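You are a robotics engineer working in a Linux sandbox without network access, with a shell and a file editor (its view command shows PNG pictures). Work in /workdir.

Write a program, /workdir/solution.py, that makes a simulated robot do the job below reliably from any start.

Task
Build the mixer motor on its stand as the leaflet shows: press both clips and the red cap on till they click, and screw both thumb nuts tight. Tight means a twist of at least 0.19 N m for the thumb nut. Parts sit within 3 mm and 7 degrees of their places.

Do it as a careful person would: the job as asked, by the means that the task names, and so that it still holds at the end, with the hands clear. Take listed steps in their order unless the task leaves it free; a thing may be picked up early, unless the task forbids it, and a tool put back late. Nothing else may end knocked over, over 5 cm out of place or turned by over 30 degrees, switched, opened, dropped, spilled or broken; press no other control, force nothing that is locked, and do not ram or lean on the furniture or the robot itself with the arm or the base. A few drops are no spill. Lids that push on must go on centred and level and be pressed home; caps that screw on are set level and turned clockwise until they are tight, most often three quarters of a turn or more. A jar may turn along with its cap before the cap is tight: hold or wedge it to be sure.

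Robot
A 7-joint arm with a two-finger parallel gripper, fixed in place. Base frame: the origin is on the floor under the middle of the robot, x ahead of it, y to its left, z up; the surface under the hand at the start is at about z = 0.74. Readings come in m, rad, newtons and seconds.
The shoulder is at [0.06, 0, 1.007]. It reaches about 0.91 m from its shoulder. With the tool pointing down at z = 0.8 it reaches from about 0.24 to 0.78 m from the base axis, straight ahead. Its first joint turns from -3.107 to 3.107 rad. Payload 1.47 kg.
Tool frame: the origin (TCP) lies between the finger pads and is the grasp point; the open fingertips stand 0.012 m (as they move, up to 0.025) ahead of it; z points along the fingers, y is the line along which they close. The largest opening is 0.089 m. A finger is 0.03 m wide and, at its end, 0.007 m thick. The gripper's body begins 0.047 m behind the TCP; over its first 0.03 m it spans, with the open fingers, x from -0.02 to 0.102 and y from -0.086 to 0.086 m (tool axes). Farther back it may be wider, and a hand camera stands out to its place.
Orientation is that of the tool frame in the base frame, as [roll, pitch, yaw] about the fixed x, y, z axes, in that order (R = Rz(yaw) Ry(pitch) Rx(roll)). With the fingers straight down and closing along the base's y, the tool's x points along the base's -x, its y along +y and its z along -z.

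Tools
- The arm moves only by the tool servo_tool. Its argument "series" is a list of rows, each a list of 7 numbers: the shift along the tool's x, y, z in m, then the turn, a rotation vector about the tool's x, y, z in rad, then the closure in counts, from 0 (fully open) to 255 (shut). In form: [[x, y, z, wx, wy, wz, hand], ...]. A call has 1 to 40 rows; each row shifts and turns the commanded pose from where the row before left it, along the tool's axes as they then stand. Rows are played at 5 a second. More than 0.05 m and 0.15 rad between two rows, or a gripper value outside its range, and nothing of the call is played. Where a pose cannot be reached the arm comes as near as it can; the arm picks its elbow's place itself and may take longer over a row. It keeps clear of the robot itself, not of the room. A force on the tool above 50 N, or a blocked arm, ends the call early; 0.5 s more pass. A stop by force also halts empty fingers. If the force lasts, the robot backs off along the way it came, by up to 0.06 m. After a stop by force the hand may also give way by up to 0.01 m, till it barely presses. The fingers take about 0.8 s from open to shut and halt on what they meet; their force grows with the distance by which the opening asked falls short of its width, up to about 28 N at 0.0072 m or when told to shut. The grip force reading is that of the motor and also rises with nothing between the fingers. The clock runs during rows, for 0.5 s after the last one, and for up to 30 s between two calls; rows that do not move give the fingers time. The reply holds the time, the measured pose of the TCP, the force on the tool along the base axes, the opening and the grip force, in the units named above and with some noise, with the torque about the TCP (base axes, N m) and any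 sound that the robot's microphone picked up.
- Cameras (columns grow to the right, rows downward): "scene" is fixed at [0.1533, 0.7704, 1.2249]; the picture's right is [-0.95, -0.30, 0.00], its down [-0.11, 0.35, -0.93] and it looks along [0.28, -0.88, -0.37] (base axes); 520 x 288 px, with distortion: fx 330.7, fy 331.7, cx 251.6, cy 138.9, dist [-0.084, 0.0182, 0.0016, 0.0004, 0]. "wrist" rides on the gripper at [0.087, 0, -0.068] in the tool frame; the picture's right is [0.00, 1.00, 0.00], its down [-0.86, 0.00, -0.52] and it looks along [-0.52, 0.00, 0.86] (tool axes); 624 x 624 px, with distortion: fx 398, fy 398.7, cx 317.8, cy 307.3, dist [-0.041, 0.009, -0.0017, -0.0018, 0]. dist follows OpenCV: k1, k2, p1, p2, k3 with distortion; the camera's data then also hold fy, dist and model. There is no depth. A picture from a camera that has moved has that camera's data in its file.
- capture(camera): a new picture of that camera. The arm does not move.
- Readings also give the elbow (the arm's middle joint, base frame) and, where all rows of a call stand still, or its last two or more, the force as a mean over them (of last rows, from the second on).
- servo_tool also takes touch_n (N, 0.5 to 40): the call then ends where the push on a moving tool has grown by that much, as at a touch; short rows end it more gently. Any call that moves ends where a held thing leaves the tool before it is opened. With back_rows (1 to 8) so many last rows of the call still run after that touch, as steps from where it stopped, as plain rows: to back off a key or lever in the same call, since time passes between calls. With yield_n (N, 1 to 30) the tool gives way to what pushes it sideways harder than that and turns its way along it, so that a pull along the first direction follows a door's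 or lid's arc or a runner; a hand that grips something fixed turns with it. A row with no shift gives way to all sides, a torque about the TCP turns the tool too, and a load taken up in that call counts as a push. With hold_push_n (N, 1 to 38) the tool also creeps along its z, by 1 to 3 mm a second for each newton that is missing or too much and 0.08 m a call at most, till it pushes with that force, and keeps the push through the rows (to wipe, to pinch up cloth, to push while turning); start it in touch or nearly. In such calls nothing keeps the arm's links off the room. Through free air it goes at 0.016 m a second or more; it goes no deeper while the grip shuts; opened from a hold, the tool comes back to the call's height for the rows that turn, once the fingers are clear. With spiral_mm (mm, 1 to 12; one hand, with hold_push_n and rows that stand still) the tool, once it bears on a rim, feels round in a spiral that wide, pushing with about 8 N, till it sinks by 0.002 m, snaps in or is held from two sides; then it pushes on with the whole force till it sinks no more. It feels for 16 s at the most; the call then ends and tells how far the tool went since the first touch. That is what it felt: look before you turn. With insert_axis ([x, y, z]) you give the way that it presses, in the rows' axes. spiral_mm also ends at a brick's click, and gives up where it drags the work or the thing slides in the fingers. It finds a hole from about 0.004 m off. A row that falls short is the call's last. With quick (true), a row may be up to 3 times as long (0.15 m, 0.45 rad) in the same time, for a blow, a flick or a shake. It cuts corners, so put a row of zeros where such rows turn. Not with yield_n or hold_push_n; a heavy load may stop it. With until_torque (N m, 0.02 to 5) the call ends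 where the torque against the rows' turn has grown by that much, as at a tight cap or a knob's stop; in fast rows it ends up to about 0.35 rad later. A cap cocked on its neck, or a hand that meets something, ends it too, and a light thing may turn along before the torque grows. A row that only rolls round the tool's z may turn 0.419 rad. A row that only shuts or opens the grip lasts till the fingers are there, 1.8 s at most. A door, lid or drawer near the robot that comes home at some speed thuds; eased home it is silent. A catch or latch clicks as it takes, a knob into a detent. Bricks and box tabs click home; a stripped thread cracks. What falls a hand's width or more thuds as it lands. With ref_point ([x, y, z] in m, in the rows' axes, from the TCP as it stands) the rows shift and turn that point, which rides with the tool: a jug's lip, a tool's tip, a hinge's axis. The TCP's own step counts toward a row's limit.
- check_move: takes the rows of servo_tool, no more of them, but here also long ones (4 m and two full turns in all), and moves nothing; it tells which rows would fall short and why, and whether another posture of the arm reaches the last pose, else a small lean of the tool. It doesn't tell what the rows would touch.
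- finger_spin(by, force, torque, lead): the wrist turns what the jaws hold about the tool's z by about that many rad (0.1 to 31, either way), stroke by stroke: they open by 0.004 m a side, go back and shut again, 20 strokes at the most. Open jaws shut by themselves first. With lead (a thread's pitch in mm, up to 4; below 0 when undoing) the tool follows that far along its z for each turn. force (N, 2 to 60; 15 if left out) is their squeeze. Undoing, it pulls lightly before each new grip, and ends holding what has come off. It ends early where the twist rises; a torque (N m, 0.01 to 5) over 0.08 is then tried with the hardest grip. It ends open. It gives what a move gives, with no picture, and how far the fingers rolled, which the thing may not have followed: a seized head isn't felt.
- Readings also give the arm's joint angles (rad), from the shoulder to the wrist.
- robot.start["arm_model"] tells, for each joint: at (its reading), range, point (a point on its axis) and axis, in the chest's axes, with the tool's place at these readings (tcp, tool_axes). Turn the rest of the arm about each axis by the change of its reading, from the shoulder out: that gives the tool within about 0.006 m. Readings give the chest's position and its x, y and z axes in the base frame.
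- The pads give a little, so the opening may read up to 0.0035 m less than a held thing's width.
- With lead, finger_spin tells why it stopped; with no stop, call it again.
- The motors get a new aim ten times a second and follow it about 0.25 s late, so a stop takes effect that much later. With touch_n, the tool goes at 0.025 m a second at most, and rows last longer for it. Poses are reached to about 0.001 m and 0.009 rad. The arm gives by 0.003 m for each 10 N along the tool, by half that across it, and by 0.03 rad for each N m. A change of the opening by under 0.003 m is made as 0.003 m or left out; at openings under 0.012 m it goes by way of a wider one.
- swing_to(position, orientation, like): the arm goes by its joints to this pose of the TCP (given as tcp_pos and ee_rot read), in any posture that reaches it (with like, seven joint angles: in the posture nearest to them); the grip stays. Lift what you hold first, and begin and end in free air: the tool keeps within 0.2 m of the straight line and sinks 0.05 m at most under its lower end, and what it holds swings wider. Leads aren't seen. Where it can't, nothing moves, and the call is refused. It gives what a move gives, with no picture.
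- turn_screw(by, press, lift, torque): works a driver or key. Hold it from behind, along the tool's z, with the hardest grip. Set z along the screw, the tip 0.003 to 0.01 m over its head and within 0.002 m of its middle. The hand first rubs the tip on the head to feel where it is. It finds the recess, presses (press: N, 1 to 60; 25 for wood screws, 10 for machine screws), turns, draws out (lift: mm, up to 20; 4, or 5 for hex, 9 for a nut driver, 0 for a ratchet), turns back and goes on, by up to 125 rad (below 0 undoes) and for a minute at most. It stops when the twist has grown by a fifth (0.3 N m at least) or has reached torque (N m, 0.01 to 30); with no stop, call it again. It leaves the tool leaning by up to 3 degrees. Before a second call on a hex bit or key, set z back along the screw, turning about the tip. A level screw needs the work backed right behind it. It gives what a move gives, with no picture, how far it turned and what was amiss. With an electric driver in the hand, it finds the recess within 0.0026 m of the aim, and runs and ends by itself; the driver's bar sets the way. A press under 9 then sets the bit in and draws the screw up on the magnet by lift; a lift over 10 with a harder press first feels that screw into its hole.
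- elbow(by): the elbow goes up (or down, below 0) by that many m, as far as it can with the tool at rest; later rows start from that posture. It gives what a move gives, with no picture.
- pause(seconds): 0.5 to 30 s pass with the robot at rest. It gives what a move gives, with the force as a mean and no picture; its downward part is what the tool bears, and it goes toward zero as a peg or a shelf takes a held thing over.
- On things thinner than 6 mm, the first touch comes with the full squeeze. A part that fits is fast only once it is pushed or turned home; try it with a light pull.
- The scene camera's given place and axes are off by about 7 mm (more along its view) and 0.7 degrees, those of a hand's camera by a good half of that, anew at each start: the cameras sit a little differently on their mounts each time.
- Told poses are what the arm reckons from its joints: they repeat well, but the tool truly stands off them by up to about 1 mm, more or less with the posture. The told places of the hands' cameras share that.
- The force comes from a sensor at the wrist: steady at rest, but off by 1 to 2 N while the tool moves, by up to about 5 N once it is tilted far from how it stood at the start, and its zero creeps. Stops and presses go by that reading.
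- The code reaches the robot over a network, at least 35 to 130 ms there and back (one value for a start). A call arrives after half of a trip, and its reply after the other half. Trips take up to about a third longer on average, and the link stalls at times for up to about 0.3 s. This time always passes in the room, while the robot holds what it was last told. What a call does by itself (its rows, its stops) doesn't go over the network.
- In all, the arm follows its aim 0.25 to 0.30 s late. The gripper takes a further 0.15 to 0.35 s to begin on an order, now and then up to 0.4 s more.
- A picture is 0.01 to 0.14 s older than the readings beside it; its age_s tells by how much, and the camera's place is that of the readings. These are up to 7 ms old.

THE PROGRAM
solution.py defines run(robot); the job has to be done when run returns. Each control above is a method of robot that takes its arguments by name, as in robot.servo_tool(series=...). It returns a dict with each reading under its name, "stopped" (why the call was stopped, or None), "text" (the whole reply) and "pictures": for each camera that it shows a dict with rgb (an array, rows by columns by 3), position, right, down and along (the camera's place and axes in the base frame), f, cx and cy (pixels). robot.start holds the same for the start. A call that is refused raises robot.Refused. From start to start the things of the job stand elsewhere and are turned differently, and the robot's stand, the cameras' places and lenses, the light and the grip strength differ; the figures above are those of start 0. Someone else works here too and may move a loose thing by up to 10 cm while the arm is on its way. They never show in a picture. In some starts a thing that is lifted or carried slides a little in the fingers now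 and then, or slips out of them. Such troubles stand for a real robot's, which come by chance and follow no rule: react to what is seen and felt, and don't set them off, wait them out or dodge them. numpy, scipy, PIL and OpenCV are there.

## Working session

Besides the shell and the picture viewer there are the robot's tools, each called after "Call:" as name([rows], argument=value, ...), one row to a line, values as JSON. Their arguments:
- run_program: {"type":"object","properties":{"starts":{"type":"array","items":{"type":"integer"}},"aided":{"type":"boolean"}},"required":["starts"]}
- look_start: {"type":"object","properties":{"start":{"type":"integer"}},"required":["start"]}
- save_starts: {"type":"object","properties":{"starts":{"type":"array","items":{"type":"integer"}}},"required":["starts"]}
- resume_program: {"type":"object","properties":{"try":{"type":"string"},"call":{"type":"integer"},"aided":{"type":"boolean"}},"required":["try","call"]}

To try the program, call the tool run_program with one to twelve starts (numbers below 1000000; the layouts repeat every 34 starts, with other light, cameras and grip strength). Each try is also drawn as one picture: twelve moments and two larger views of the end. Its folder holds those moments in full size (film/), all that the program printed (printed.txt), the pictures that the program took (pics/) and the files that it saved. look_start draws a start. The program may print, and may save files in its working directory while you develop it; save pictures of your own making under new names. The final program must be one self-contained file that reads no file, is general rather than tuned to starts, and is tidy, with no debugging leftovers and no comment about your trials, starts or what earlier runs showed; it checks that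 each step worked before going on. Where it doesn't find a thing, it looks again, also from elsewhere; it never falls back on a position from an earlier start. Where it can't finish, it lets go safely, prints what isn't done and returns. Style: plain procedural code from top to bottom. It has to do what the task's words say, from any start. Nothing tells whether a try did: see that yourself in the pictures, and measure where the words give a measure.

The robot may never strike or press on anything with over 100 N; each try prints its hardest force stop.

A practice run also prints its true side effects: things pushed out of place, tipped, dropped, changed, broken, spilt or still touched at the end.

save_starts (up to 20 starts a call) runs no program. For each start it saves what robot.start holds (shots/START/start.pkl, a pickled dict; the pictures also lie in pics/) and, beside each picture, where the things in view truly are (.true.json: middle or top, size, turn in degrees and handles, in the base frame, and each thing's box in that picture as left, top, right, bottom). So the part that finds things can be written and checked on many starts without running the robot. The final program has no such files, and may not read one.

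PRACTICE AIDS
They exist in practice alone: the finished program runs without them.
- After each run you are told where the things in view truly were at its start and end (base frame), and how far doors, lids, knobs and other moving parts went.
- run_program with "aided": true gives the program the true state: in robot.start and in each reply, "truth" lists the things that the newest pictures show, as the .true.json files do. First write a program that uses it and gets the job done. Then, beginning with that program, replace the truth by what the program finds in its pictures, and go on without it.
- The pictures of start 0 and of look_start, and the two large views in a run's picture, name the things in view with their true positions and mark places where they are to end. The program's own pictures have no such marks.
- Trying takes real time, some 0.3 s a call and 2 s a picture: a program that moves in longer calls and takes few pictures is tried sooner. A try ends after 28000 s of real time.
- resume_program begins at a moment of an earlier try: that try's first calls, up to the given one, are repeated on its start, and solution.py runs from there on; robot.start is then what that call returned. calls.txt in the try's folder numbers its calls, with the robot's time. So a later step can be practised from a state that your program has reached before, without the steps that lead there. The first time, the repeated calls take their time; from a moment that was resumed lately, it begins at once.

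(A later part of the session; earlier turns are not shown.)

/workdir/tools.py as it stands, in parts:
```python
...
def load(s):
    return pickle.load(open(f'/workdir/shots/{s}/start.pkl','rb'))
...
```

```bash
cd /workdir && cat src/60_plan.py src/70_handle.py dev.py exp_main.py offline.py
```

```text
# ---------------------------------------------------------------- planning how to take a part and set it down

LEANS = (0, 10, -10, 20, -20, 25, -25, 30, -30, 35, -35, 40, -40, 45, 50, 55, 60)
# Where the middle of a grip may lie on the pad, counted from the middle of the fingertip.
PAD_PLACES = np.array([(x, 0, -depth) for x in np.arange(-15, 15.1, 1.5)
                       for depth in (-11, -9, -7, -5.5, *np.arange(-4, 7, 0.7), 8, 10, 13, 16)], np.float32)
SIDEWAYS = np.arange(-22, 23, 2.0)
TIP_ROOM = 0.6


def squared(kind, T):
    """The same pose, with a round part spun so that its y axis is level."""
    tilt = between(Z, T[:3, 2])
    if not kind.round:
        return T
    if 2 < tilt < 178:
        return frame(T[:3, 3], rot(Z, heading(T[:3, 2])) @ rot(Y, tilt))
    R = rot(Y, 180 * (tilt > 90))
    return frame(T[:3, 3], turn_onto(R[:, 2], T[:3, 2]) @ R)


def site(job, part, T, fall=0.0, ground=None):
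    """A place where a part lies or is to lie. fall is how far above it the part may be let go."""
    bare = ground or obstacles(job, [part])
    return Record(pose=squared(part.kind, T), fall=fall, seat=None, bare=bare, full=obstacles(job, extra=[(part.kind.model.solids, T)], over=bare),
                  rooms={}, postures={}, picks=None)


def lean_of(R):
    return between(R[:3, 2], -Z)


def hand_room(where, T, width, gap, offsets):
    """For the tool at T plus each offset: its height over all that is below it, and the same with wide margins."""
    level = unit(np.cross(T[:3, 1], Z))
    shifts = (SIDEWAYS[:, None, None] * level).astype(np.float32)

    def near(points):
        P = apply(T, points).astype(np.float32)
        return P[height_over(where.full(35), P[:, None]) < 30]

    def least(P, ground):
        heights = height_over(ground, P + shifts) if len(P) else np.full(len(shifts), 30.0)
        return np.interp(offsets @ level, SIDEWAYS, heights) + offsets[..., 2]

    shut, opened, rest = map(near, (hand_points(round(width))[0], *hand_points(round(width + 2 * gap))))
    room = np.min([least(shut, where.bare(1)) - TIP_ROOM, least(opened, where.full(1)) - TIP_ROOM,
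                   least(rest, where.full(3)) - 3], 0)
    return room, np.minimum(least(opened[::2], where.bare(3)), least(rest[::2], where.bare(8)) - 8)


def room_at(where, R, centre, width, gap):
    """The TCP and the hand's room for each place on the pad that a grip's middle may take."""
    key = (R * 200).round().astype(int).tobytes(), centre.round().astype(int).tobytes(), width, gap
    if key not in where.rooms:
        T, offsets = frame(centre - tip_ahead(width) * R[:, 2], R), -PAD_PLACES @ R.T
        where.rooms[key] = T[:3, 3] + offsets, *hand_room(where, T, width, gap, offsets)
    return where.rooms[key]


def joints_at(job, where, T):
    """The arm's posture at T, if it can work there and straight above."""
    key = (T[:3, :3] * 200).round().astype(int).tobytes(), (T[:3, 3] / 15).round().astype(int).tobytes()
    if key not in where.postures:
        joints = posture(job, T)
        good = (joints is not None and arm_room(job, where.full, joints) > 0
                and posture(job, shifted(T, 70 * Z), joints) is not None)
        where.postures[key] = joints if good else None
    return where.postures[key]


def pinches(kind, T):
    """The ways to set the hand to a part at T with the line of closing level, the plainest first."""
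    found = []
    for grip_ in kind.grips:
        lines = [grip_.across, -grip_.across] if grip_.across is not None else [rot(Z, a) @ X for a in range(0, 360, 15)]
        for line in lines:
            y = T[:3, :3] @ line
            if abs(y[2]) < 0.2:
                z = unit(y * y[2] - Z)
                found += [Record(grip=grip_, line=line, R=np.c_[np.cross(y, z), y, z] @ rot(Y, lean), costs=None,
                                 cost=grip_.cost + (lean / 22) ** 2 + 8 * abs(y[2])) for lean in LEANS]
    return sorted(found, key=lambda pinch: pinch.cost)


def pinch_costs(job, kind, start, pinch):
    """For each place on the pad, what speaks against taking the part so: infinite where it can't be done."""
    if pinch.costs is None:
        grip_, T = pinch.grip, start.pose
        to_tool, centre = pinch.R.T @ T[:3, :3], apply(T, grip_.centre)
        costs, pinch.gaps = np.full(len(PAD_PLACES), np.inf), np.zeros(len(PAD_PLACES))
        for gap, extra in ((6, 0), (3, 1.5)):
            pinch.origins, pinch.room, ample = room_at(start, pinch.R, centre, grip_.width, gap)
            now = np.where(pinch.room > 0, extra + 3 * (ample < 0), np.inf)
            pinch.gaps[now < costs] = gap
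            costs = np.minimum(costs, now)
        places = PAD_PLACES[costs < np.inf]
        face = np.array([u * grip_.reach[0] * np.cross(Z, pinch.line) + v * grip_.reach[1] * Z for v in np.linspace(-1, 1, 15)
                         for u in np.linspace(-1, 1, 7 if grip_.reach[0] else 1)]) @ to_tool.T + places[:, None]
        inward = np.minimum(14.5 - np.abs(face[..., 0]), -1.5 - face[..., 2])
        bite = inward.max(1)
        held_at = np.sum(face * (inward > 0)[..., None], 1) / np.maximum(np.sum(inward > 0, 1), 1)[:, None]
        lever = np.linalg.norm(np.cross(held_at - places - (kind.middle - grip_.centre) @ to_tool.T, to_tool[:, 2]), axis=1)
        skin = (kind.skin - grip_.centre) @ to_tool.T
        skin = skin[np.abs(skin[:, 1]) > grip_.width / 2 + 1.2]
        good = bite > 1.4
        if len(skin):
            skin = skin[::len(skin) // 300 + 1] + (places[good] + tip_ahead(grip_.width) * Z)[:, None]
            good[good] = distance_to(fingers(grip_.width), skin).min(1) > 1.5
        costs[costs < np.inf] += np.where(good, 12 / np.clip(bite, 1, 12) + 0.04 * np.abs(places[:, 0]) + 0.01 * lever, np.inf)
        if costs.min() < np.inf and joints_at(job, start, frame(pinch.origins[costs.argmin()], pinch.R)) is None:
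            costs[:] = np.inf
        pinch.costs = costs
    return pinch.costs


def alike_poses(kind, T):
    """All poses in which a part counts as being at T."""
    spins = [frame(R=rot(Z, a)) for a in range(0, 360, 15)] if kind.round else [np.eye(4)]
    return [T @ S @ spin for S in kind.same for spin in spins]


def best_move(job, kind, start, goal, limit=30.0):
    """The best way to take a part at one site and set it down at another, or None."""
    start.picks = start.picks or pinches(kind, start.pose)
    ends, best = np.array(alike_poses(kind, goal.pose)), None
    for pinch in start.picks:
        if pinch.cost + 1 > limit:
            break
        turn = angle_of(job.aim[:3, :3].T @ pinch.R) / 150
        turned = ends[:, :3, :3] @ start.pose[:3, :3].T @ pinch.R
        leans = np.degrees(np.arccos(np.clip(-turned[:, 2, 2], -1, 1)))
        plain = pinch.cost + turn + (leans / 22) ** 2 + (3 - np.einsum("nij,ij->n", turned, pinch.R)) / 6
        for i in np.argsort(plain):
            if leans[i] > 66 or abs(turned[i, 2, 1]) > 0.3 or plain[i] + 1 > limit:
                continue
            if plain[i] + pinch_costs(job, kind, start, pinch).min() > limit:
                break
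            origins, room, ample = room_at(goal, turned[i], apply(ends[i], pinch.grip.centre), pinch.grip.width, 3)
            lift = np.maximum(-room, 0)
            costs = np.where(lift <= goal.fall, plain[i] + pinch.costs + 5 * lift / (goal.fall + 2) + 2 * (ample + lift < 0), np.inf)
            j = costs.argmin()
            if costs[j] < limit and joints_at(job, goal, frame(origins[j] + lift[j] * Z, turned[i])) is not None:
                limit = costs[j]
                best = Record(cost=costs[j], start=start, goal=goal, end=ends[i], pick=frame(pinch.origins[j], pinch.R), grip=pinch.grip,
                              gap=pinch.gaps[j], lift=lift[j], place=frame(origins[j] + lift[j] * Z, turned[i]), room=pinch.room[j])
    return best


def free_spots(job, part, ground, count=4):
    """Level places with room round them, within easy reach and away from the stand."""
    x, y = np.meshgrid(np.arange(MAT_LOW[0] + 50, MAT_HIGH[0] - 50, 8), np.arange(MAT_LOW[1] + 45, 120, 8))
    i, j = (x - MAP_LOW[0]).astype(int), (y - MAP_LOW[1]).astype(int)
    level, reach = job.floor[i, j], int(part.kind.radius + 8)
    flat = (ground(reach)[i, j] < level + 0.5) & (-widened(-job.floor, reach)[i, j] > level - 0.5) & (level < 10)
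    shoulder = shoulder_place(job)
    worth = -np.abs(np.hypot(x - shoulder[0], y - shoulder[1]) - 500) / 100 - 3 * (np.hypot(x, y) < 140) - 0.5 * (level > 1)
    for margin, height in ((reach + 15, 10), (reach + 35, 10), (80, 20), (120, 40), (170, 60)):
        worth += ground(margin)[i, j] < height
    spots = []
    for place in np.dstack([x, y, level])[flat][np.argsort(-worth[flat])]:
        if len(spots) < count and all(np.linalg.norm(place - other) > 70 for other in spots):
            spots.append(place)
    return spots


def tilt_of(kind, T):
    """How far a part at T is from standing as it does in the motor."""
    return min(between((T @ S)[:3, 2], Z) for S in kind.same)


def rest_sites(job, part, T, spots, ground, upright_only=False):
    """Places to set a part down on the way, those that leave it nearest to upright first."""
    kind = part.kind
    rests = sorted((turn_onto(up, Z) for up in kind.rests if kind is not ARMATURE), key=lambda R: tilt_of(kind, frame(R=R)))
    for R in rests[:1 if upright_only else None]:
        if tilt_of(kind, frame(R=R)) < tilt_of(kind, T) + 30:
            yaws = (0,) if kind.round and abs(R[2, 2]) > 0.99 else (0, 90, 180, 270, 45, 135, 225, 315)
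            for spot in spots:
                poses = []
                for yaw in yaws:
                    pose = laid(job, kind, rot(Z, heading(shoulder_way(job, spot)) + yaw) @ R, spot)
                    if all(difference(kind, pose, other)[1] > 5 for other in poses):
                        poses.append(pose)
                        yield site(job, part, pose, 5.0, ground)


def next_move(job, part, seat):
    """Straight to the seat if that is easy; else to a resting place from which the way is open."""
    kind, ground = part.kind, obstacles(job, [part])
    start = site(job, part, part.pose, ground=ground)
    goal = seat and site(job, part, seat.pose, seat.fall, ground)
    if goal:
        goal.seat = seat
    direct = goal and best_move(job, kind, start, goal)
    if direct and direct.cost < 17:
        return direct
    spots, fallback = free_spots(job, part, ground), None
    for rest in rest_sites(job, part, part.pose, spots, ground):
        move = best_move(job, kind, start, rest)
        if move and (not goal or best_move(job, kind, rest, goal, 17) or tilt_of(kind, rest.pose) > 5 and any(
                best_move(job, kind, rest, later) for later in rest_sites(job, part, rest.pose, spots[:2], ground, True))):
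            return move if not direct or move.cost < direct.cost else direct
        if move and not fallback and tilt_of(kind, rest.pose) < tilt_of(kind, part.pose) - 30:
            fallback = move
    return direct or fallback


# ---------------------------------------------------------------- taking a part and setting it down

def focused(job, views, kind, T, without):
    return [aimed(job, view, middle_of(kind, T), 1.3 * kind.radius + 8, without) for view in views]


def refit(job, part, views):
    """The score and the pose of a loose part near the pose in which it was last seen."""
    kind, T = part.kind, part.pose
    shown = focused(job, views, kind, T, [part])
    centre = frame(kind.middle)
    poses = [T] + [T @ centre @ frame(R=rot(X, 90)) @ inverse(centre)] * (kind is BRUSH)
    return max((settled(job, kind, near, shown) for _, near in sweep(kind.model, poses, shown, 4, 0.5, 1.5)), key=lambda pair: pair[0])


def carried(kind, old, new):
    """The least motion that takes a part from the one pose to the other."""
    if kind.round:
        new = min((new @ S for S in kind.same), key=lambda T: between(old[:3, 2], T[:3, 2]))
        return frame(new[:3, 3], turn_onto(old[:3, 2], new[:3, 2]) @ old[:3, :3]) @ inverse(old)
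    return min((new @ S @ inverse(old) for S in kind.same), key=angle_of)


def side_views(job, hover):
    """A picture from beside and behind a pose, with the hand turned the same way."""
    return look_from(job, (hover @ frame(offset) for offset in
                           [(-45, 30, -45), (-45, -30, -45), (0, 45, -50), (0, -45, -50), (0, 45, -90), (0, -45, -90)]))


def approach(job, part, move):
    """Brings the open hand over a part and looks closely. Gives the pose for the grip, or None if the part lies otherwise."""
    kind, start = part.kind, move.start.pose
    set_fingers(job, move.grip.width + 2 * move.gap)
    tips = apply(move.pick, hand_points(round(move.grip.width))[0])[:, 2].min()
    hover = shifted(move.pick, np.clip(apply(start, kind.skin)[:, 2].max() + 14 - tips, 25, 70) * Z)
    views = side_views(job, hover)
    for last in (False, True):
        if last:
            travel(job, carried(kind, start, part.pose) @ hover)
            views.append(look(job))
        if views:
            part.score, T = refit(job, part, views)
            say(job, "refit", kind.name, part.score, np.array(difference(kind, start, T)), middle_of(kind, T), tilt_of(kind, T))  #dev
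            if part.score < LIKELY:
                part.pose = None
                give_up(f"the {kind.name} is no longer where it was")
            part.pose = T
            distance, angle = difference(kind, start, T)
            if distance > 3 or angle > 7:
                return None
    return carried(kind, start, part.pose) @ move.pick


def lower(job, goal, force=3.0):
    """Sinks to a pose, but stops at a touch. Gives how far above the pose the tool ends."""
    glide(job, goal, touch_n=force)
    return job.tool[2, 3] - goal[2, 3]


def take(job, part, move, pick):
    """Grips a part and lifts it."""
    kind, width, above = part.kind, move.grip.width, job.aim
    move_to(job, shifted(pick, (above[2, 3] - pick[2, 3]) * Z))
    short = lower(job, pick)
    say(job, "down", short, bool(job.reply["stopped"]), move.room)  #dev
    if short > 2.5:
        move_to(job, above)
        part.pose = None
        give_up(f"something is in the way of the fingers at the {kind.name}")
    set_fingers(job, 0)
    say(job, "grip", job.opening, width, job.reply["grasp_force"], np.array(job.reply["contact_force"]))  #dev
    if not width - 4.5 < job.opening < width + 2:
        set_fingers(job, width + 2 * move.gap)
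        move_to(job, above)
        part.pose = None
        give_up(f"the {kind.name} was not gripped as planned")
    job.held, job.width = part, job.opening
    job.in_hand = shifted(inverse(move.pick) @ move.start.pose, (inverse(job.tool) @ pick)[:3, 3] * (1, 0, 1))
    move_to(job, shifted(job.aim, 40 * Z), stride=14)


def check_hold(job, view):
    """Finds how the part sits in the fingers now."""
    part, kind = job.held, job.held.kind
    T = view.tool @ job.in_hand
    shown = focused(job, [view], kind, T, [part])
    pivot = apply(inverse(job.in_hand), (0, 0, 18))
    T, match = fit(kind.model, T, shown, (1.5, 0.3, 1, 0.5, 3, 0.7), (5, 4, 3, 2, 2, 2), view.tool[:3, :3], pivot)
    change = inverse(view.tool) @ T @ inverse(job.in_hand)
    say(job, "hold", match, overlap(kind, T, shown), apply(inverse(view.tool), middle_of(kind, T)) - middle_of(kind, job.in_hand), np.degrees(rotvec(change[:3, :3])), job.opening)  #dev
    job.in_hand = inverse(view.tool) @ T


def host_error(job, seat, views):
    """How the thing that takes a part stands off the pose it was thought to have."""
    host = next((p for p in job.parts if p.fitted and p.kind is seat.host), None)
    if host:
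        model, T, shown = host.kind.model, host.pose, focused(job, views, host.kind, host.pose, [host])
    else:
        model, T, shown = STAND, np.eye(4), [aimed(job, view, 70 * Z, 110, [STAND]) for view in views]
    found, match = fit(model, T, shown, (1, 1, 0.7, 0, 0, 1 if seat.host is PLATE else 0), (4, 3, 2, 2))
    say(job, "host", match, found[:3, 3] - T[:3, 3], np.degrees(rotvec((found @ inverse(T))[:3, :3]))[2])  #dev
    return found @ inverse(T) if match > 0.25 else np.eye(4)


def tool_for(job, end):
    """The pose of the tool, turned as little as may be, that has the held part at the given pose."""
    return carried(job.held.kind, job.aim @ job.in_hand, end) @ job.aim


def put(job, part, move):
    """Carries the held part to the goal of a move, sets it down there and lets go."""
    kind, goal = part.kind, move.goal
    entry = max(-height_over(goal.bare(5), apply(move.end, kind.skin)), move.lift) + 10
    hover = shifted(move.place, (entry - move.lift) * Z)
    views = side_views(job, hover) if goal.seat else []
    travel(job, hover)
    views.append(look(job))
    check_hold(job, views[-1])
    error = host_error(job, goal.seat, views) if goal.seat else np.eye(4)
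    place = tool_for(job, move.end)
    lift = max(-hand_room(goal, place, move.grip.width, 3, np.zeros(3))[0], 0)
    place = error @ shifted(place, lift * Z)
    move_to(job, shifted(place, (entry - lift) * Z))
    short = lower(job, shifted(place, -1.5 * (lift < 0.5) * Z)) - 1.5 * (lift < 0.5)
    say(job, "set", "lift", lift, "short", short, bool(job.reply["stopped"]), np.array(job.reply["contact_force"]), (job.tool @ job.in_hand)[:3, 3])  #dev
    if hasattr(job.robot, "hook"): job.robot.hook(job, part, move)  #dev
    set_fingers(job, move.grip.width + 6)
    job.held, part.pose = None, move.end
    move_to(job, shifted(job.aim, (entry - lift + 25) * Z), stride=20)
    return error


def inspect(job, part, seat):
    views = [look(job)] + side_views(job, job.aim)
    kind = part.kind
    error = host_error(job, seat, views)
    shown = focused(job, views, kind, part.pose, [part])
    fits = [fit(kind.model, shifted(error @ part.pose, up * Z), shown, (1, 1, 3, 4, 4, 2), (4, 3, 3, 2, 2, 2)) for up in (-3, 0, 3, 7)]
    T, match = max(fits, key=lambda pair: pair[1])
    T = inverse(error) @ T
    say(job, "inspect", kind.name, match, overlap(kind, error @ T, shown), T[:3, 3] - part.pose[:3, 3], np.array(difference(kind, T, part.pose)))  #dev


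def fit_part(job, seat):
    kind = seat.kind
    for _ in range(6):
        part = min((p for p in job.parts if p.kind is kind and not p.fitted), key=lambda p: np.linalg.norm(p.pose[:2, 3]))
        move = next_move(job, part, seat) or give_up(f"no way was found to take the {kind.name}")
        say(job, "plan", kind.name, move.cost, "w", move.grip.width, "lean", lean_of(move.pick), lean_of(move.place), "lift", move.lift, "seat" if move.goal.seat else move.end[:3, 3])  #dev
        pick = approach(job, part, move)
        if pick is not None:
            take(job, part, move, pick)
            put(job, part, move)
            if move.goal.seat:
                inspect(job, part, seat)
                part.fitted = True
                return
"""development wrapper: logs calls, keeps pictures"""
import pickle, time, numpy as np, cv2, os, copy
SKIP=('stopped','text','time_s','tcp_pos','ee_rot','contact_force','moment','grip_width','grasp_force','joint angles','elbow',"joints allow a turn about the tool's z of",'chest position','chest axes','truth','pictures')
class Wrap:
    def __init__(s,robot,verbose=False,n=0):
        s.r=robot; s.Refused=robot.Refused; s.start=robot.start; s.n=n; s.t0=time.time(); s.verbose=verbose; s.job=None; s.truth=robot.start.get('truth')
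        s.hook=lambda *a:None; s.log=open('log.txt','w'); os.makedirs('v',exist_ok=True)
    def keep(s,view):
        j=s.job; d=slim(view)
        if j is not None: d['job']=state(j)
        pickle.dump(d,open(f'v/{s.n}.pkl','wb'))
    def __getattr__(s,name):
        f=getattr(s.r,name)
        def call(**k):
            s.n+=1
            try: r=f(**k)
            except s.Refused as e:
                print(f'[{s.n}] REFUSED {name} {e}',flush=True); raise
            if r.get('truth'): s.truth=r['truth']
            x={a:b for a,b in r.items() if a not in SKIP}
            o={a:b for a,b in k.items() if a not in('series','like','position','orientation')}
            t=f"[{s.n}] {name} {len(k.get('series',[])) or ''} {o or ''} t={r.get('time_s')} rt={time.time()-s.t0:.0f} p={r.get('tcp_pos')} F={r.get('contact_force')} M={r.get('moment')} w={r.get('grip_width')} g={r.get('grasp_force')} q={r.get('joint angles')} {x or ''}" if name!='capture' else f'[{s.n}] capture'
            print(t,file=s.log,flush=True)
            if s.verbose: print('   ',t,flush=True)
            elif x and name!='capture':
                y={a:b for a,b in x.items() if 'force on the tool changed' not in str(a)+str(b) and a!='mean force'}
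                if y: print(f'   [{s.n}] {name}',str(y)[:300],flush=True)
            return r
        return call
def slim(v):
    d={k:x for k,x in vars(v).items() if k not in('tone','rgb','colours','fields')}; d['png']=cv2.imencode('.png',v.rgb)[1]; return d
def fat(d):
    from types import SimpleNamespace
    d=dict(d); rgb=cv2.imdecode(d.pop('png'),1)
    return SimpleNamespace(rgb=rgb,colours=None,fields={},tone=cv2.GaussianBlur(np.sqrt(rgb.astype(np.float32)+12)*20,(0,0),0.7),**d)
def state(job):
    d={k:v for k,v in vars(job).items() if k not in('robot','floor','reply','parts','held')}
    d['parts']=[{**{k:v for k,v in vars(p).items() if k!='seat'},'kind':p.kind.name} for p in job.parts]
    d['held']=next((i for i,p in enumerate(job.parts) if p is job.held),None)
    return d
def restore(d,robot=None,floor=True):
    import lib
    job=lib.Record(**d); K={k.name:k for k in lib.KINDS}
    job.parts=[lib.Record(**{**p,'kind':K[p['kind']]}) for p in d['parts']]
    job.held=None if d['held'] is None else job.parts[d['held']]
    job.robot=robot
    if floor: job.floor=lib.fixture_map(job)
    return job
def checkpoint(job,name):
    pickle.dump((job.robot.n,state(job)),open(f'cp_{name}.pkl','wb')); print(f'== checkpoint {name} at call {job.robot.n}',flush=True)
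def start(robot,verbose=False):
    import lib, glob
    if robot.start['time_s']>0.5:
        n,d=pickle.load(open('/workdir/'+open("/workdir/resume.txt").read().split()[0],'rb'))
        n=int((open("/workdir/resume.txt").read().split()+[n])[1]); job=restore(d,Wrap(robot,verbose,n)); lib.note(job,robot.start)
    else: job=lib.begin(Wrap(robot,verbose))
    job.robot.job=job
    return job
import sys; sys.path.insert(0,'/workdir')
from lib import *
import dev, traceback
np.set_printoptions(suppress=True,linewidth=200)
def hook(job,part,move):
    if part.kind in (CLIP,CAP) and move.goal.seat:
        for f in (6,10,15,20,25,30):
            glide(job,shifted(job.aim,-8*Z),touch_n=f)
            r=job.reply
            say(job,'push',f,(job.tool@job.in_hand)[:3,3],r['contact_force'],job.opening,r['text'][-150:] if 'click' in r['text'] else '')
            if 'click' in r['text']: break
def run(robot):
    job=dev.start(robot); job.robot.hook=hook
    try:
        if not job.parts: survey(job)
        for i,seat in enumerate(SEATS[:15]):
            if i<sum(p.fitted for p in job.parts): continue
            dev.checkpoint(job,i)
            fit_part(job,seat)
        dev.checkpoint(job,i+1)
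    except Exception: traceback.print_exc(file=sys.stdout)
    print(' '*3000+'.')
from data import *
import time,sys,os
SH={'red cap':'cap','brush plate':'plate','air baffle':'baffle','thumb nut':'nut'}
def make(s):
    R=Record(start=load(s)); job=begin(R)
    if os.path.exists(f"tmp/found{s}.pkl") and s in (15,32):
        j,_=survey(s); job.from_base=j.from_base; job.board,job.leaflet,poses=pickle.load(open(f'tmp/found{s}.pkl','rb'))
        job.floor=fixture_map(job); job.parts=[Record(kind=k,pose=None,fitted=False) for k in KINDS for _ in range(k.count)]
        for p,T in zip(job.parts,poses): p.pose=T
    else:
        T=pickle.load(open('tmp/ST.pkl','rb'))[s]; T=T.copy(); T[2,3]=740; job.from_base=inverse(T); job.parts=[]
        K={SH.get(k.name,k.name):k for k in KINDS}
        for t in things(s,job):
            k=K[t.name]; R=rot(Z,t.yaw)@rot(Y,t.tilt if t.tilt>=85 else 0)
            job.parts.append(Record(kind=k,pose=laid(job,k,R,t.c),fitted=False))
    note(job,R.start if hasattr(R,'start') else load(s)); job.aim=job.tool
    return job
def one(s):
    job=make(s); out=f'{s}: '; t0=time.process_time()
    for seat in SEATS:
        P=[p for p in job.parts if p.kind is seat.kind and not p.fitted and p.pose is not None]
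        if not P:
            job.parts.append(Record(kind=seat.kind,pose=seat.pose,fitted=True)); continue
        p=P[0]; txt=''
        for n in range(4):
            t1=time.process_time(); m=next_move(job,p,seat); dt=time.process_time()-t1
            if not m: txt+=f'FAIL at {middle_of(p.kind,p.pose).round()} tilt{tilt_of(p.kind,p.pose):.0f} {dt:.0f}s'; break
            done=m.goal.seat is not None
            if V or not done or m.cost>10 or n: txt+=f'({m.cost:.0f} w{m.grip.width:.0f} L{lean_of(m.pick):.0f}>{lean_of(m.place):.0f} lift{m.lift:.0f}'+(f' t{tilt_of(p.kind,p.pose):.0f}>{tilt_of(p.kind,m.end):.0f}' if not done or tilt_of(p.kind,p.pose)>5 else '')+(f' {dt:.0f}s' if dt>3 else '')+')'
            p.pose=m.goal.pose; job.aim=m.place
            if done: break
        p.pose=seat.pose; p.fitted=True
        if txt: out+=f' {SH.get(p.kind.name,p.kind.name)}{txt}'
    return out+f' [{time.process_time()-t0:.0f}s]'
V='-v' in sys.argv
if __name__=='__main__':
    from multiprocessing import Pool
    for o in Pool(2).imap(one,[int(a) for a in sys.argv[1:] if a!='-v'] or range(34)): print(o,flush=True)
```

```bash
cd /workdir && cat solution.py; cat pr.sh see.py data.py tools.py; ls; ls runs
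```

```text
import sys; sys.path.insert(0,'/workdir')
from lib import *
import dev, traceback
np.set_printoptions(suppress=True,linewidth=200)
def hook(job,part,move):
    if part.kind is NUT and move.goal.seat:
        dev.checkpoint(job,'nut')
        for k in range(3):
            r=note(job,job.robot.finger_spin(by=31,torque=0.3,lead=1.0)); job.aim=job.tool
            say(job,'spin',(job.tool@job.in_hand)[:3,3],r['text'])
            if r['stopped']: break
def run(robot):
    job=dev.start(robot); job.robot.hook=hook
    job.aim=job.tool
    p=min([p for p in job.parts if p.kind is NUT],key=lambda p:np.linalg.norm(p.pose[:2,3])); job.lost_at=[p.pose[:3,3]]; p.pose=None
    try:
        search(job,NUT)
        for i,seat in enumerate(SEATS[:16]):
            if i<sum(p.fitted for p in job.parts): continue
            dev.checkpoint(job,i)
            fit_part(job,seat)
        dev.checkpoint(job,i+1)
    except Exception: traceback.print_exc(file=sys.stdout)
    print(' '*3000+'.')
#!/bin/bash
sed 's/  */ /g' /workdir/runs/$1/printed.txt | cut -c1-${2:-200}
"""see.py run call[:what[:half]] ...  -> tmp/see.png ; what = kind name prefix (last fitted/held), 'stand', or 'raw'"""
from lib import *; from tools import *; from measure import overlay; import dev,sys,glob
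def get(run,n):
    d=pickle.load(open(f'/workdir/runs/{run}/v/{n}.pkl','rb')); j=d.pop('job'); job=dev.restore(j); v=dev.fat(d); return job,v
def calls(run): return sorted(int(f.split('/')[-1][:-4]) for f in glob.glob(f'/workdir/runs/{run}/v/*.pkl'))
if __name__=='__main__':
    ims=[]; run=sys.argv[1]; size=400
    for a in sys.argv[2:]:
        if '_start' in a: run=a; continue
        a=a.split(':'); job,v=get(run,int(a[0])); what=a[1] if len(a)>1 else 'raw'
        if what=='raw': ims.append(cv2.resize(v.rgb,(size,size),interpolation=cv2.INTER_AREA)); continue
        plain=what.endswith('-'); what=what.rstrip('-')
        if what=='stand': m,T,c,r=STAND,np.eye(4),70*Z,90; w=[STAND]
        else:
            P=[p for p in job.parts if what in p.kind.name and p.pose is not None]
            pose=lambda p: v.tool@job.in_hand if p is job.held else p.pose
            p=min(P,key=lambda p: np.linalg.norm(middle_of(p.kind,pose(p))-apply(v.tool,(0,0,40)))); m,T=p.kind.model,pose(p); c,r=middle_of(p.kind,T),p.kind.radius; w=[p]
        half=float(a[2]) if len(a)>2 else r*1.25
        v2=aimed(job,v,c,1.3*r+8,w); h=half*398/np.linalg.norm(c-v.pose[:3,3])
        if plain:
            k=size/(2*h); o=project(v,c)-h; ims.append(cv2.warpAffine(v.rgb,np.array([[k,0,-k*o[0]],[0,k,-k*o[1]]]),(size,size),flags=cv2.INTER_CUBIC))
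        else: ims.append(overlay(v2,[(m,T)],project(v,c),h,size))
    montage(ims,min(len(ims),3),'/workdir/tmp/see.png')
from lib import *; from tools import *; import dev, pickle, glob
NAMES={'motor bearing':'bearing','mixer armature':'armature','air baffle':'baffle','wound stator':'stator','insulating collar':'collar','brush plate':'plate','motor brush':'brush','copper choke':'choke','bearing bridge':'bridge','brush clip':'clip','thumb nut':'nut','bearing cap':'cap'}
def surveys():
    out={}
    for f in sorted(glob.glob('/workdir/runs/*/survey.pkl')): out[int(f.split('start')[1].split('/')[0])]=f
    return out
def survey(s,f=None):
    st,V=pickle.load(open(f or f'/workdir/tmp/sv{s}.pkl','rb')); job=Record(**st); V=[dev.fat(v) for v in V]
    return job,V
def things(s,job):
    out=[]
    for t in truth(s%34):
        if t['name'] in NAMES: out.append(Record(name=NAMES[t['name']],c=apply(job.from_base,np.array(t['centre'])*1000),tilt=t['tilt'],yaw=t['yaw']+heading(job.from_base[:3,0]),z=np.array(t['foot_top_z'])*1000-740))
    return out
def crop(v,c,half,size):
    p=project(v,c); h=half*398/np.linalg.norm(c-v.pose[:3,3]); k=size/(2*h); o=p-h
    return cv2.warpAffine(v.rgb,np.array([[k,0,-k*o[0]],[0,k,-k*o[1]]]),(size,size),flags=cv2.INTER_CUBIC)
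def seeing(V,c):
    return sorted([v for v in V if unblocked(v,c[None])[0] and in_picture(v,project(v,c),15)],key=lambda v:np.linalg.norm(v.pose[:3,3]-c))
import pickle, json, numpy as np, cv2
def load(s):
    return pickle.load(open(f'/workdir/shots/{s}/start.pkl','rb'))
def truth(s):
    a=json.load(open(f'/workdir/shots/{s}/pics/000_scene.true.json'))['things']
    b=json.load(open(f'/workdir/shots/{s}/pics/000_wrist.true.json'))['things']
    out=list(a)
    for t in b:
        if not any(t['centre']==u['centre'] for u in out): out.append(t)
    return out
def montage(ims, cols, path):
    h=max(i.shape[0] for i in ims); w=max(i.shape[1] for i in ims)
    rows=(len(ims)+cols-1)//cols
    M=np.zeros((rows*h,cols*w,3),np.uint8)
    for k,i in enumerate(ims):
        M[(k//cols)*h:(k//cols)*h+i.shape[0],(k%cols)*w:(k%cols)*w+i.shape[1]]=i
    cv2.imwrite(path,M[...,::-1])
__pycache__
cal_test.py
data.py
dev.py
devlib.py
exp_main.py
lib.py
m1.py
m2.py
m3.py
m4.py
measure.py
mk.sh
offline.py
pics
pr.sh
recal.py
resume.txt
runs
see.py
shots
solution.py
src
start0
t1.py
t10.py
t11.py
t12.py
t13.py
t14.py
t15.py
t16.py
t17.py
t2.py
t3.py
t4.py
t5.py
t6.py
t7.py
t8.py
t9.py
tmp
tools.py
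002_start1
004_start0
005_start0
006_start0
006_start1
007_start0
008_start0
008_start3
009_start1
009_start10
009_start11
009_start15
009_start16
009_start21
009_start25
009_start26
009_start30
009_start31
009_start32
009_start7
010_start0
011_start2
011_start4
012_start4
013_start4
014_start4
015_start4
016_start4
017_start4
```

View /workdir/start0/pics/000_scene.png

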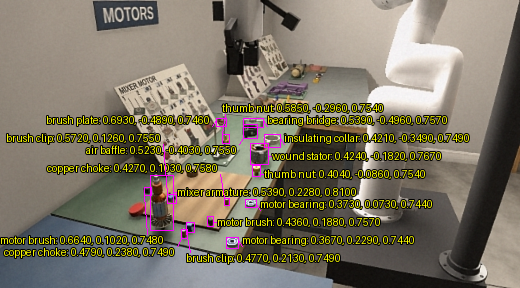

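```bash
cd /workdir && ./pr.sh 012_start4 230 | head -90; ./pr.sh 017_start4 330 | head -40
```

```text
== checkpoint 6 at call 155
[155 219s] plan choke 2.02 w 10.6 lean 1.81 1.81 lift 0.0 seat
[158 224s] refit choke 0.71 [2.02 2.56] [-214.37 -183.58 9.02] 0.0
[160 225s] refit choke 0.7 [0.73 1.79] [-214.47 -183.42 10.36] 0.83
[162 228s] down -0.3 False 8.85
[163 229s] grip 10.8 10.6 27.9 [-0.2 -0.1 -0.4]
[169 235s] hold 0.54 0.9 [0.16 0.13 0.15] [-0.03 0.18 -0.07] 10.8
[169 235s] host 0.64 [0.39 0.19 1.07] 0.05
[171 238s] set lift 0 short 0.55 True [-0.3 -0.5 0. ] [-20.66 0.71 111.63]
[176 242s] host 0.65 [0.78 0.21 0.66] 0.19
[176 242s] inspect choke 0.53 0.94 [0.21 0.71 0.38] [0.58 2.15]
== checkpoint 7 at call 176
[176 242s] plan choke 1.67 w 10.6 lean 0.0 0.0 lift 0.0 seat
[180 247s] refit choke 0.56 [3.87 0. ] [-311.83 144.92 9.02] 0.0
[180 247s] plan choke 1.65 w 10.6 lean 0.0 0.0 lift 0.0 seat
[183 249s] refit choke 0.51 [0.26 0. ] [-311.99 144.72 9. ] 0.0
[185 250s] refit choke 0.59 [1. 0.] [-312.64 145.5 8.99] 0.0
[187 253s] down -0.04 False 6.7
[188 254s] grip 10.8 10.6 27.7 [ 0. -0.5 -0.2]
[194 262s] hold 0.63 0.83 [-1.43 -0.19 0.58] [-0.02 -3.41 -0.11] 10.8
[194 262s] host 0.56 [0.34 0.21 0.87] 0.0
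[196 264s] set lift 11.76 short -0.39 False [-0.4 -0.4 0.1] [ 21.31 0.29 122.25]
[201 268s] host 0.65 [0.5 0.16 0.73] 0.09
[201 268s] inspect choke 0.47 0.73 [-0.3 0.03 -2.68] [2.74 1.58]
== checkpoint 8 at call 201
[201 268s] plan brush 4.35 w 8 lean 10.0 10.0 lift 0.0 seat
[204 272s] refit brush 0.77 [0.73 0.64] [103.94 1.06 7.99] 0.0
[206 274s] refit brush 0.76 [0.68 0.14] [103.92 1.02 8.15] 0.0
[208 277s] down 0.02 False 6.27
[209 278s] grip 7.9 8 27.8 [ 0. -0.6 -0.6]
[215 287s] hold 0.6 0.0 [-0.64 0. -0.22] [-0. -0.32 -0.01] 7.9
[215 287s] host 0.65 [0.63 0.13 1.48] 0.15
[217 290s] set lift 0 short -0.48 True [-1. -0.5 0.7] [ 1.16 -20.61 111.07]
[222 294s] host 0.7 [ 0.52 -0.23 1.22] 0.29
[222 294s] inspect brush 0.73 0.0 [0.12 0.09 0.72] [0.75 0.78]
== checkpoint 9 at call 222
[222 294s] plan brush 3.43 w 8 lean 0.0 0.0 lift 0.0 seat
[225 299s] refit brush 0.76 [0.3 1.24] [-400.66 -106.34 7.96] 0.0
[227 301s] refit brush 0.7 [1.15 1.42] [-400.67 -106.06 9.13] 0.51
[229 303s] down 0.09 False 7.71
[230 304s] grip 7.9 8 27.5 [ 0.1 -0.4 -0.5]
[236 310s] hold 0.6 0.0 [-0.33 0.13 0.11] [-0.05 -0.45 -0.08] 7.9
[236 310s] host 0.68 [ 0.72 -0.1 1.5 ] 0.3
[238 313s] set lift 0 short -0.03 True [ 0.2 -0.6 -0.2] [ 0.43 21.08 111.46]
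[243 317s] host 0.71 [0.56 0.29 1.1 ] 0.02
[243 317s] inspect brush 0.78 0.0 [ 0.45 -0.04 0.73] [0.78 1.69]
== checkpoint 10 at call 243
[243 317s] plan clip 3.54 w 17.6 lean 10.0 10.0 lift 0.0 seat
[246 321s] refit clip 0.79 [0.99 0.75] [-78.83 50.39 6.34] 0.0
[248 322s] refit clip 0.79 [1.02 0.82] [-78.78 50.4 6.33] 0.0
[250 325s] down -0.51 False 1.9
[251 327s] grip 17.6 17.6 27.6 [ 0.5 -0.5 -1.7]
[257 333s] hold 0.64 0.28 [-0.2 -0.07 0.25] [0.04 0.95 0.08] 17.6
[257 333s] host 0.59 [0.56 0.63 1.73] 0.02
[259 336s] set lift 0 short 0.5 True [-0.3 -1. -0.1] [ 0.43 -21.61 117.23]
[260 337s] push 6 [ 0.36 -21.54 117.23] [-0.3, -1.2, 0.1] 17.6 
[261 338s] push 10 [ 0.36 -21.54 117.23] [-0.8, -1.3, 0.3] 17.6 
[262 340s] push 15 [ 0.46 -21.1 116.82] [-6.0, -4.4, 13.5] 17.6 
 [263] servo_tool {'heard': 'snap'}
[263 340s] push 20 [ 0.35 -21.48 115.42] [-13.2, -8.2, 26.2] 17.6 
[264 341s] push 25 [ 0.4 -18.89 109.22] [-9.0, -5.7, 26.9] 17.6 
[265 342s] push 30 [ 0.57 -18.26 107.12] [-13.9, -8.0, 36.7] 17.6 
[270 348s] host 0.68 [0.49 0.04 1.64] 0.19
[270 348s] inspect clip 0.71 0.59 [-0.06 0.76 0.06] [0.78 0.29]
== checkpoint 11 at call 270
[270 348s] plan clip 1.31 w 17.6 lean 0.0 0.0 lift 0.0 seat
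[273 351s] refit clip 0.75 [0.98 0.16] [-185.1 -104.89 16.11] 0.0
[275 352s] refit clip 0.74 [0.89 0.28] [-185.01 -104.91 16.19] 0.0
[277 355s] down -0.26 False 0.27
[278 356s] grip 17.6 17.6 28.1 [ 0.3 -1. 0.2]
[284 364s] hold 0.59 0.08 [-0.84 -0.32 0.05] [ 0.1 -0. 0.03] 17.6
[284 364s] host 0.62 [ 0.35 -0.29 1.09] 0.06
[286 366s] set lift 0 short 0.65 True [-0.3 -1. -0.3] [ 0.52 21.56 116.73]
[287 368s] push 6 [ 0.38 21.84 116.73] [-0.8, -1.4, 0.2] 17.6 
[288 369s] push 10 [ 0.31 21.91 116.73] [-1.6, -1.9, 0.6] 17.6 
[289 370s] push 15 [ 0.41 22.48 116.32] [-5.9, -4.3, 11.7] 17.6 
 [290] servo_tool {'heard': 'snap'}
[290 371s] push 20 [ 0.27 22.06 115.02] [-12.3, -6.6, 23.4] 17.6 
[291 372s] push 25 [ 0.16 23.72 111.2 ] [-2.2, -1.0, 2.2] 17.6 
[292 373s] push 30 [ 0.11 23.8 111.12] [-3.9, -1.1, 11.8] 17.6 
[297 379s] host 0.66 [0.7 0.22 1.25] -0.19
[297 379s] inspect clip 0.68 0.0 [ 0.02 -0.84 0.97] [1.26 0.4 ]
== checkpoint 12 at call 297
[297 379s] plan bridge 9.38 w 34 lean 25.0 25.0 lift 0.16 seat
[300 385s] refit bridge 0.67 [0.81 0.04] [296.28 171.53 16.46] 0.0
[302 386s] refit bridge 0.61 [0.67 0.08] [296.56 171.42 16.96] 0.0
[304 389s] down 0.26 False -2.59
[305 391s] grip 33.7 34 28.0 [-0.9 -0.9 0.4]
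[311 401s] hold 0.56 0.5 [-0.3 -0. 0.1] [ 0.02 -0.38 0.11] 33.7
[311 401s] host 0.69 [-0.21 -0.03 -0.69] -0.0
 [372] servo_tool {'heard': 'thud'}
[376 468s] find thumb nut [0.84] [[-93.0, -4.0, 14.0]]
== checkpoint 15 at call 376
[376 468s] plan thumb nut 1.6 w 25.4 lean 10.0 10.0 lift 0.0 seat
[379 472s] refit thumb nut 0.72 [0.22 0. ] [-92.58 -3.46 14.01] 0.0
[381 474s] refit thumb nut 0.74 [0.44 0. ] [-92.45 -3.6 14.48] 0.0
[383 477s] down -0.17 False 1.83
[384 478s] grip 25.3 25.4 27.3 [-0.2 -0.5 -0.9]
[389 482s] hold 0.64 0.81 [ 0.35 0.02 -0.69] [-0.03 -0.44 -0.01] 25.3
[389 482s] host 0.72 [ 0.18 -0.1 -0.59] 0.0
[391 485s] set lift 0 short 8.64 True [ 0.2 -0.5 -1.1] [-37.64 0.16 145.06]
== checkpoint nut at call 391
 [392] finger_spin {'fingers rolled': 17.628, 'strokes': 7}
[392 549s] spin [-37.16 6.72 139.75] time_s: 549.2
tcp_pos: [0.4861, 0.2972, 0.9161]
ee_rot: [-2.977, 0.058, -1.923]
contact_force: [-0.5, -0.7, -0.7]
mean force: [-0.38, -1.2, -0.77]
moment: [0.11, -0.09, 0.02]
grip_width: 0.0385
grasp_force: 0.0
joint angles: [0.557, 0.127, 0.089, 2.08, -0.164, 0.805, 2.679]
elbow: [0.133, 0.051, 1.291]
chest position: [-0.0, 0.0, 1.0071]
chest axes: [[1.0, 0.0, 0.0], [0.0, 1.0, 0.0], [0.0, 0.0, 1.0]]
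fingers rolled: 17.628
strokes: 7
 [393] finger_spin {'fingers rolled': 15.708, 'strokes': 6}
[393 614s] spin [-36.9 7. 137.59] time_s: 613.8
tcp_pos: [0.4864, 0.297, 0.9139]
ee_rot: [-2.976, 0.063, -1.917]
contact_force: [-0.2, -1.0, -0.4]
mean force: [-0.24, -0.81, -0.2]
moment: [0.16, -0.05, 0.03]
grip_width: 0.0396
grasp_force: 0.1
joint angles: [0.524, 0.127, 0.122, 2.089, -0.169, 0.789, 2.677]
elbow: [0.1339, 0.0498, 1.2911]
chest position: [-0.0, 0.0, 1.0071]
chest axes: [[1.0, 0.0, 0.0], [0.0, 1.0, 0.0], [0.0, 0.0, 1.0]]
```

```bash
cd /workdir && tail -5 runs/016_start4/log.txt | cut -c1-260; grep -n "armature" -A6 runs/011_start2/printed.txt | sed 's/  */ /g' | cut -c1-170 | sed -n 1,40p | grep -E "set|hold|host" | head; grep -n "armature" -A6 runs/011_start4/printed.txt | sed 's/  */ /g' | cut -c1-170 | grep -E "set|hold|host" | head -5; python - <<'E'
import json
t=json.load(open('/workdir/shots/0/pics/000_wrist.true.json'))
print(t.keys()); print(t['things'][:3]); print([x['name'] for x in t['things']])
E
ls runs/017_start4; tail -3 runs/017_start4/calls.txt
```

```text
[367] servo_tool 1  t=453.0 rt=7 p=[0.4315, 0.3545, 0.8151] F=[-0.1, -0.6, -0.5] M=[0.11, -0.02, 0.0] w=0.0367 g=0.1 q=[0.785, 0.351, -0.024, 2.056, 0.012, 0.733, 2.059] 
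[368] servo_tool 1 {'touch_n': 3.0} t=454.7 rt=8 p=[0.4311, 0.3543, 0.7879] F=[0.1, -0.8, -0.6] M=[0.13, 0.03, 0.0] w=0.0372 g=0.1 q=[0.785, 0.405, -0.023, 2.068, 0.016, 0.668, 2.058] 
[369] servo_tool 1  t=456.0 rt=9 p=[0.4313, 0.3545, 0.7879] F=[0.0, -0.8, -0.7] M=[0.11, 0.03, 0.01] w=0.0255 g=28.2 q=[0.784, 0.407, -0.023, 2.066, 0.016, 0.668, 2.058] {'mean force': [0.07, -0.82, -0.64]}
[370] servo_tool 3  t=457.2 rt=9 p=[0.4312, 0.3546, 0.8279] F=[-0.1, -0.4, -0.3] M=[0.07, -0.03, 0.0] w=0.0255 g=0.0 q=[0.787, 0.328, -0.024, 2.047, 0.012, 0.766, 2.059] 
[371] servo_tool 4  t=458.0 rt=10 p=[0.4323, 0.3531, 0.8383] F=[0.1, -0.6, -0.9] M=[0.09, 0.01, 0.0] w=0.0 g=22.6 q=[0.784, 0.307, -0.026, 2.042, 0.01, 0.791, 2.058] {'stopped in row 1': 'the held thing left the tool; the commanded pose is now the measured one
29-[59 98s] hold 0.44 0.69 [-0.64 -0.21 0.61] [ 0.21 -0.13 -0. ] 22.0
30-[59 98s] host 0.88 [ 0.06 -0.75 -0.08] 0.0
31-[61 100s] set lift 0 short 15.0 stopped in row 1: the force on the tool changed by as much as was asked; the commanded pose now lies on the row's line, as far along as
32-[66 105s] host 0.0 [0. 0. 0.] 0.0
30-[63 108s] hold 0.45 0.64 [ 0.08 -0.1 -0.15] [ 0.13 0.23 -0. ] 22.0
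31-[63 108s] host 0.84 [0.43 0.01 0.22] 0.0
32-[65 111s] set lift 0 short -1.16 None [-0.2 -0.1 -3.6] [1.1 0.3 8.56]
33-[70 115s] host 0.0 [0. 0. 0.] 0.0
dict_keys(['time_s', 'things'])
[{'name': 'motor bearing', 'centre': [0.367, 0.229, 0.744], 'size': [0.026, 0.026, 0.008], 'yaw': 9.0, 'tilt': 0, 'foot_top_z': [0.74, 0.748], 'box': [387, 157, 414, 183]}, {'name': 'motor bearing', 'centre': [0.373, 0.073, 0.744], 'size': [0.026, 0.026, 0.008], 'yaw': 116.0, 'tilt': 0, 'foot_top_z': [0.74, 0.748], 'box': [240, 161, 266, 189]}, {'name': 'mixer armature', 'centre': [0.539, 0.228, 0.81], 'size': [0.049, 0.049, 0.14], 'yaw': -50.0, 'tilt': 0, 'foot_top_z': [0.74, 0.88], 'box': [367, 300, 412, 384]}]
['motor bearing', 'motor bearing', 'mixer armature', 'air baffle', 'wound stator', 'insulating collar', 'brush plate', 'motor brush', 'copper choke', 'motor brush', 'copper choke', 'bearing bridge', 'brush clip', 'thumb nut', 'brush clip', 'thumb nut']
calls.txt
cp_15.pkl
cp_16.pkl
cp_nut.pkl
film
film.png
log.txt
pics
printed.txt
solution.py
v
397 663.9 s capture
398 665.0 s servo_tool
399 665.1 s capture
```

```bash
cd /workdir && grep -E "^\[(57|58|60|61|62)\]" runs/011_start2/log.txt | cut -c1-420; grep -E "^\[(61|62|64|65|66)\]" runs/011_start4/log.txt | cut -c1-220; grep -E "^\[(262|263)\]" runs/012_start4/log.txt | cut -c180-520;  grep -E "^\[(394)\]" runs/017_start4/log.txt | cut -c1-520
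```

```text
[57] capture
[58] servo_tool 5  t=97.9 rt=121 p=[0.3032, 0.4805, 0.9051] F=[0.5, -0.2, -3.8] M=[0.04, 0.06, 0.01] w=0.022 g=27.8 q=[1.068, 0.288, 0.038, 1.859, -0.016, 0.997, -0.454] 
[60] servo_tool 1  t=98.9 rt=123 p=[0.3033, 0.4797, 0.9053] F=[0.4, -0.3, -4.2] M=[0.03, 0.05, 0.0] w=0.022 g=27.6 q=[1.068, 0.286, 0.037, 1.861, -0.016, 1.0, -0.456] 
[61] servo_tool 1 {'touch_n': 3.0} t=100.2 rt=124 p=[0.3024, 0.4798, 0.8961] F=[0.3, 0.2, -2.5] M=[0.01, 0.03, 0.0] w=0.0216 g=27.9 q=[1.066, 0.295, 0.042, 1.874, -0.017, 0.974, -0.452] {'stopped in row 1': "the force on the tool changed by as much as was asked; the commanded pose now lies on the row's line, as far along as the tool got"}
[62] servo_tool 1  t=101.5 rt=126 p=[0.3024, 0.4798, 0.8962] F=[0.3, 0.0, -0.1] M=[0.01, 0.03, 0.0] w=0.0276 g=0.1 q=[1.063, 0.29, 0.042, 1.883, -0.012, 0.963, -0.457] {'mean force': [0.3, 0.02, -0.73]}
[61] capture
[62] servo_tool 4  t=107.7 rt=134 p=[0.5158, 0.2703, 0.9042] F=[0.0, -0.3, -3.8] M=[0.04, 0.0, -0.01] w=0.022 g=28.6 q=[0.501, 0.264, 0.038, 1.895, -0.012, 0.988, -2.599] 
[64] servo_tool 1  t=108.8 rt=137 p=[0.5158, 0.2691, 0.9035] F=[-0.3, 0.0, -3.9] M=[0.0, -0.04, 0.0] w=0.022 g=28.5 q=[0.501, 0.257, 0.037, 1.906, -0.017, 0.976, -2.597] 
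[65] servo_tool 1 {'touch_n': 3.0} t=111.3 rt=139 p=[0.5157, 0.2694, 0.8779] F=[-0.2, -0.1, -3.6] M=[0.04, -0.03, 0.0] w=0.022 g=27.7 q=[0.497, 0.29, 0.04, 1.939, -0.021, 0.909, -2.594] 
[66] servo_tool 1  t=112.5 rt=140 p=[0.5158, 0.2692, 0.8783] F=[0.0, 0.0, 0.0] M=[0.01, 0.0, -0.01] w=0.0284 g=0.0 q=[0.496, 0.288, 0.042, 1.941, -0.016, 0.906, -2.597] {'mean force': [-0.13, -0.06, -1.41]}
78, -0.227] 
.178, -0.227] {'heard': 'snap'}
[394] finger_spin  {'by': 31, 'torque': 0.3, 'lead': 1.0} t=661.1 rt=312 p=[0.486, 0.2965, 0.9141] F=[-0.3, -1.1, -0.2] M=[0.17, -0.06, 0.04] w=0.0396 g=0.0 q=[0.297, 0.14, 0.36, 2.08, -0.222, 0.81, -0.778] {'mean force': [-0.23, -1.1, -0.25], 'fingers rolled': 4.59, 'strokes': 5}
```

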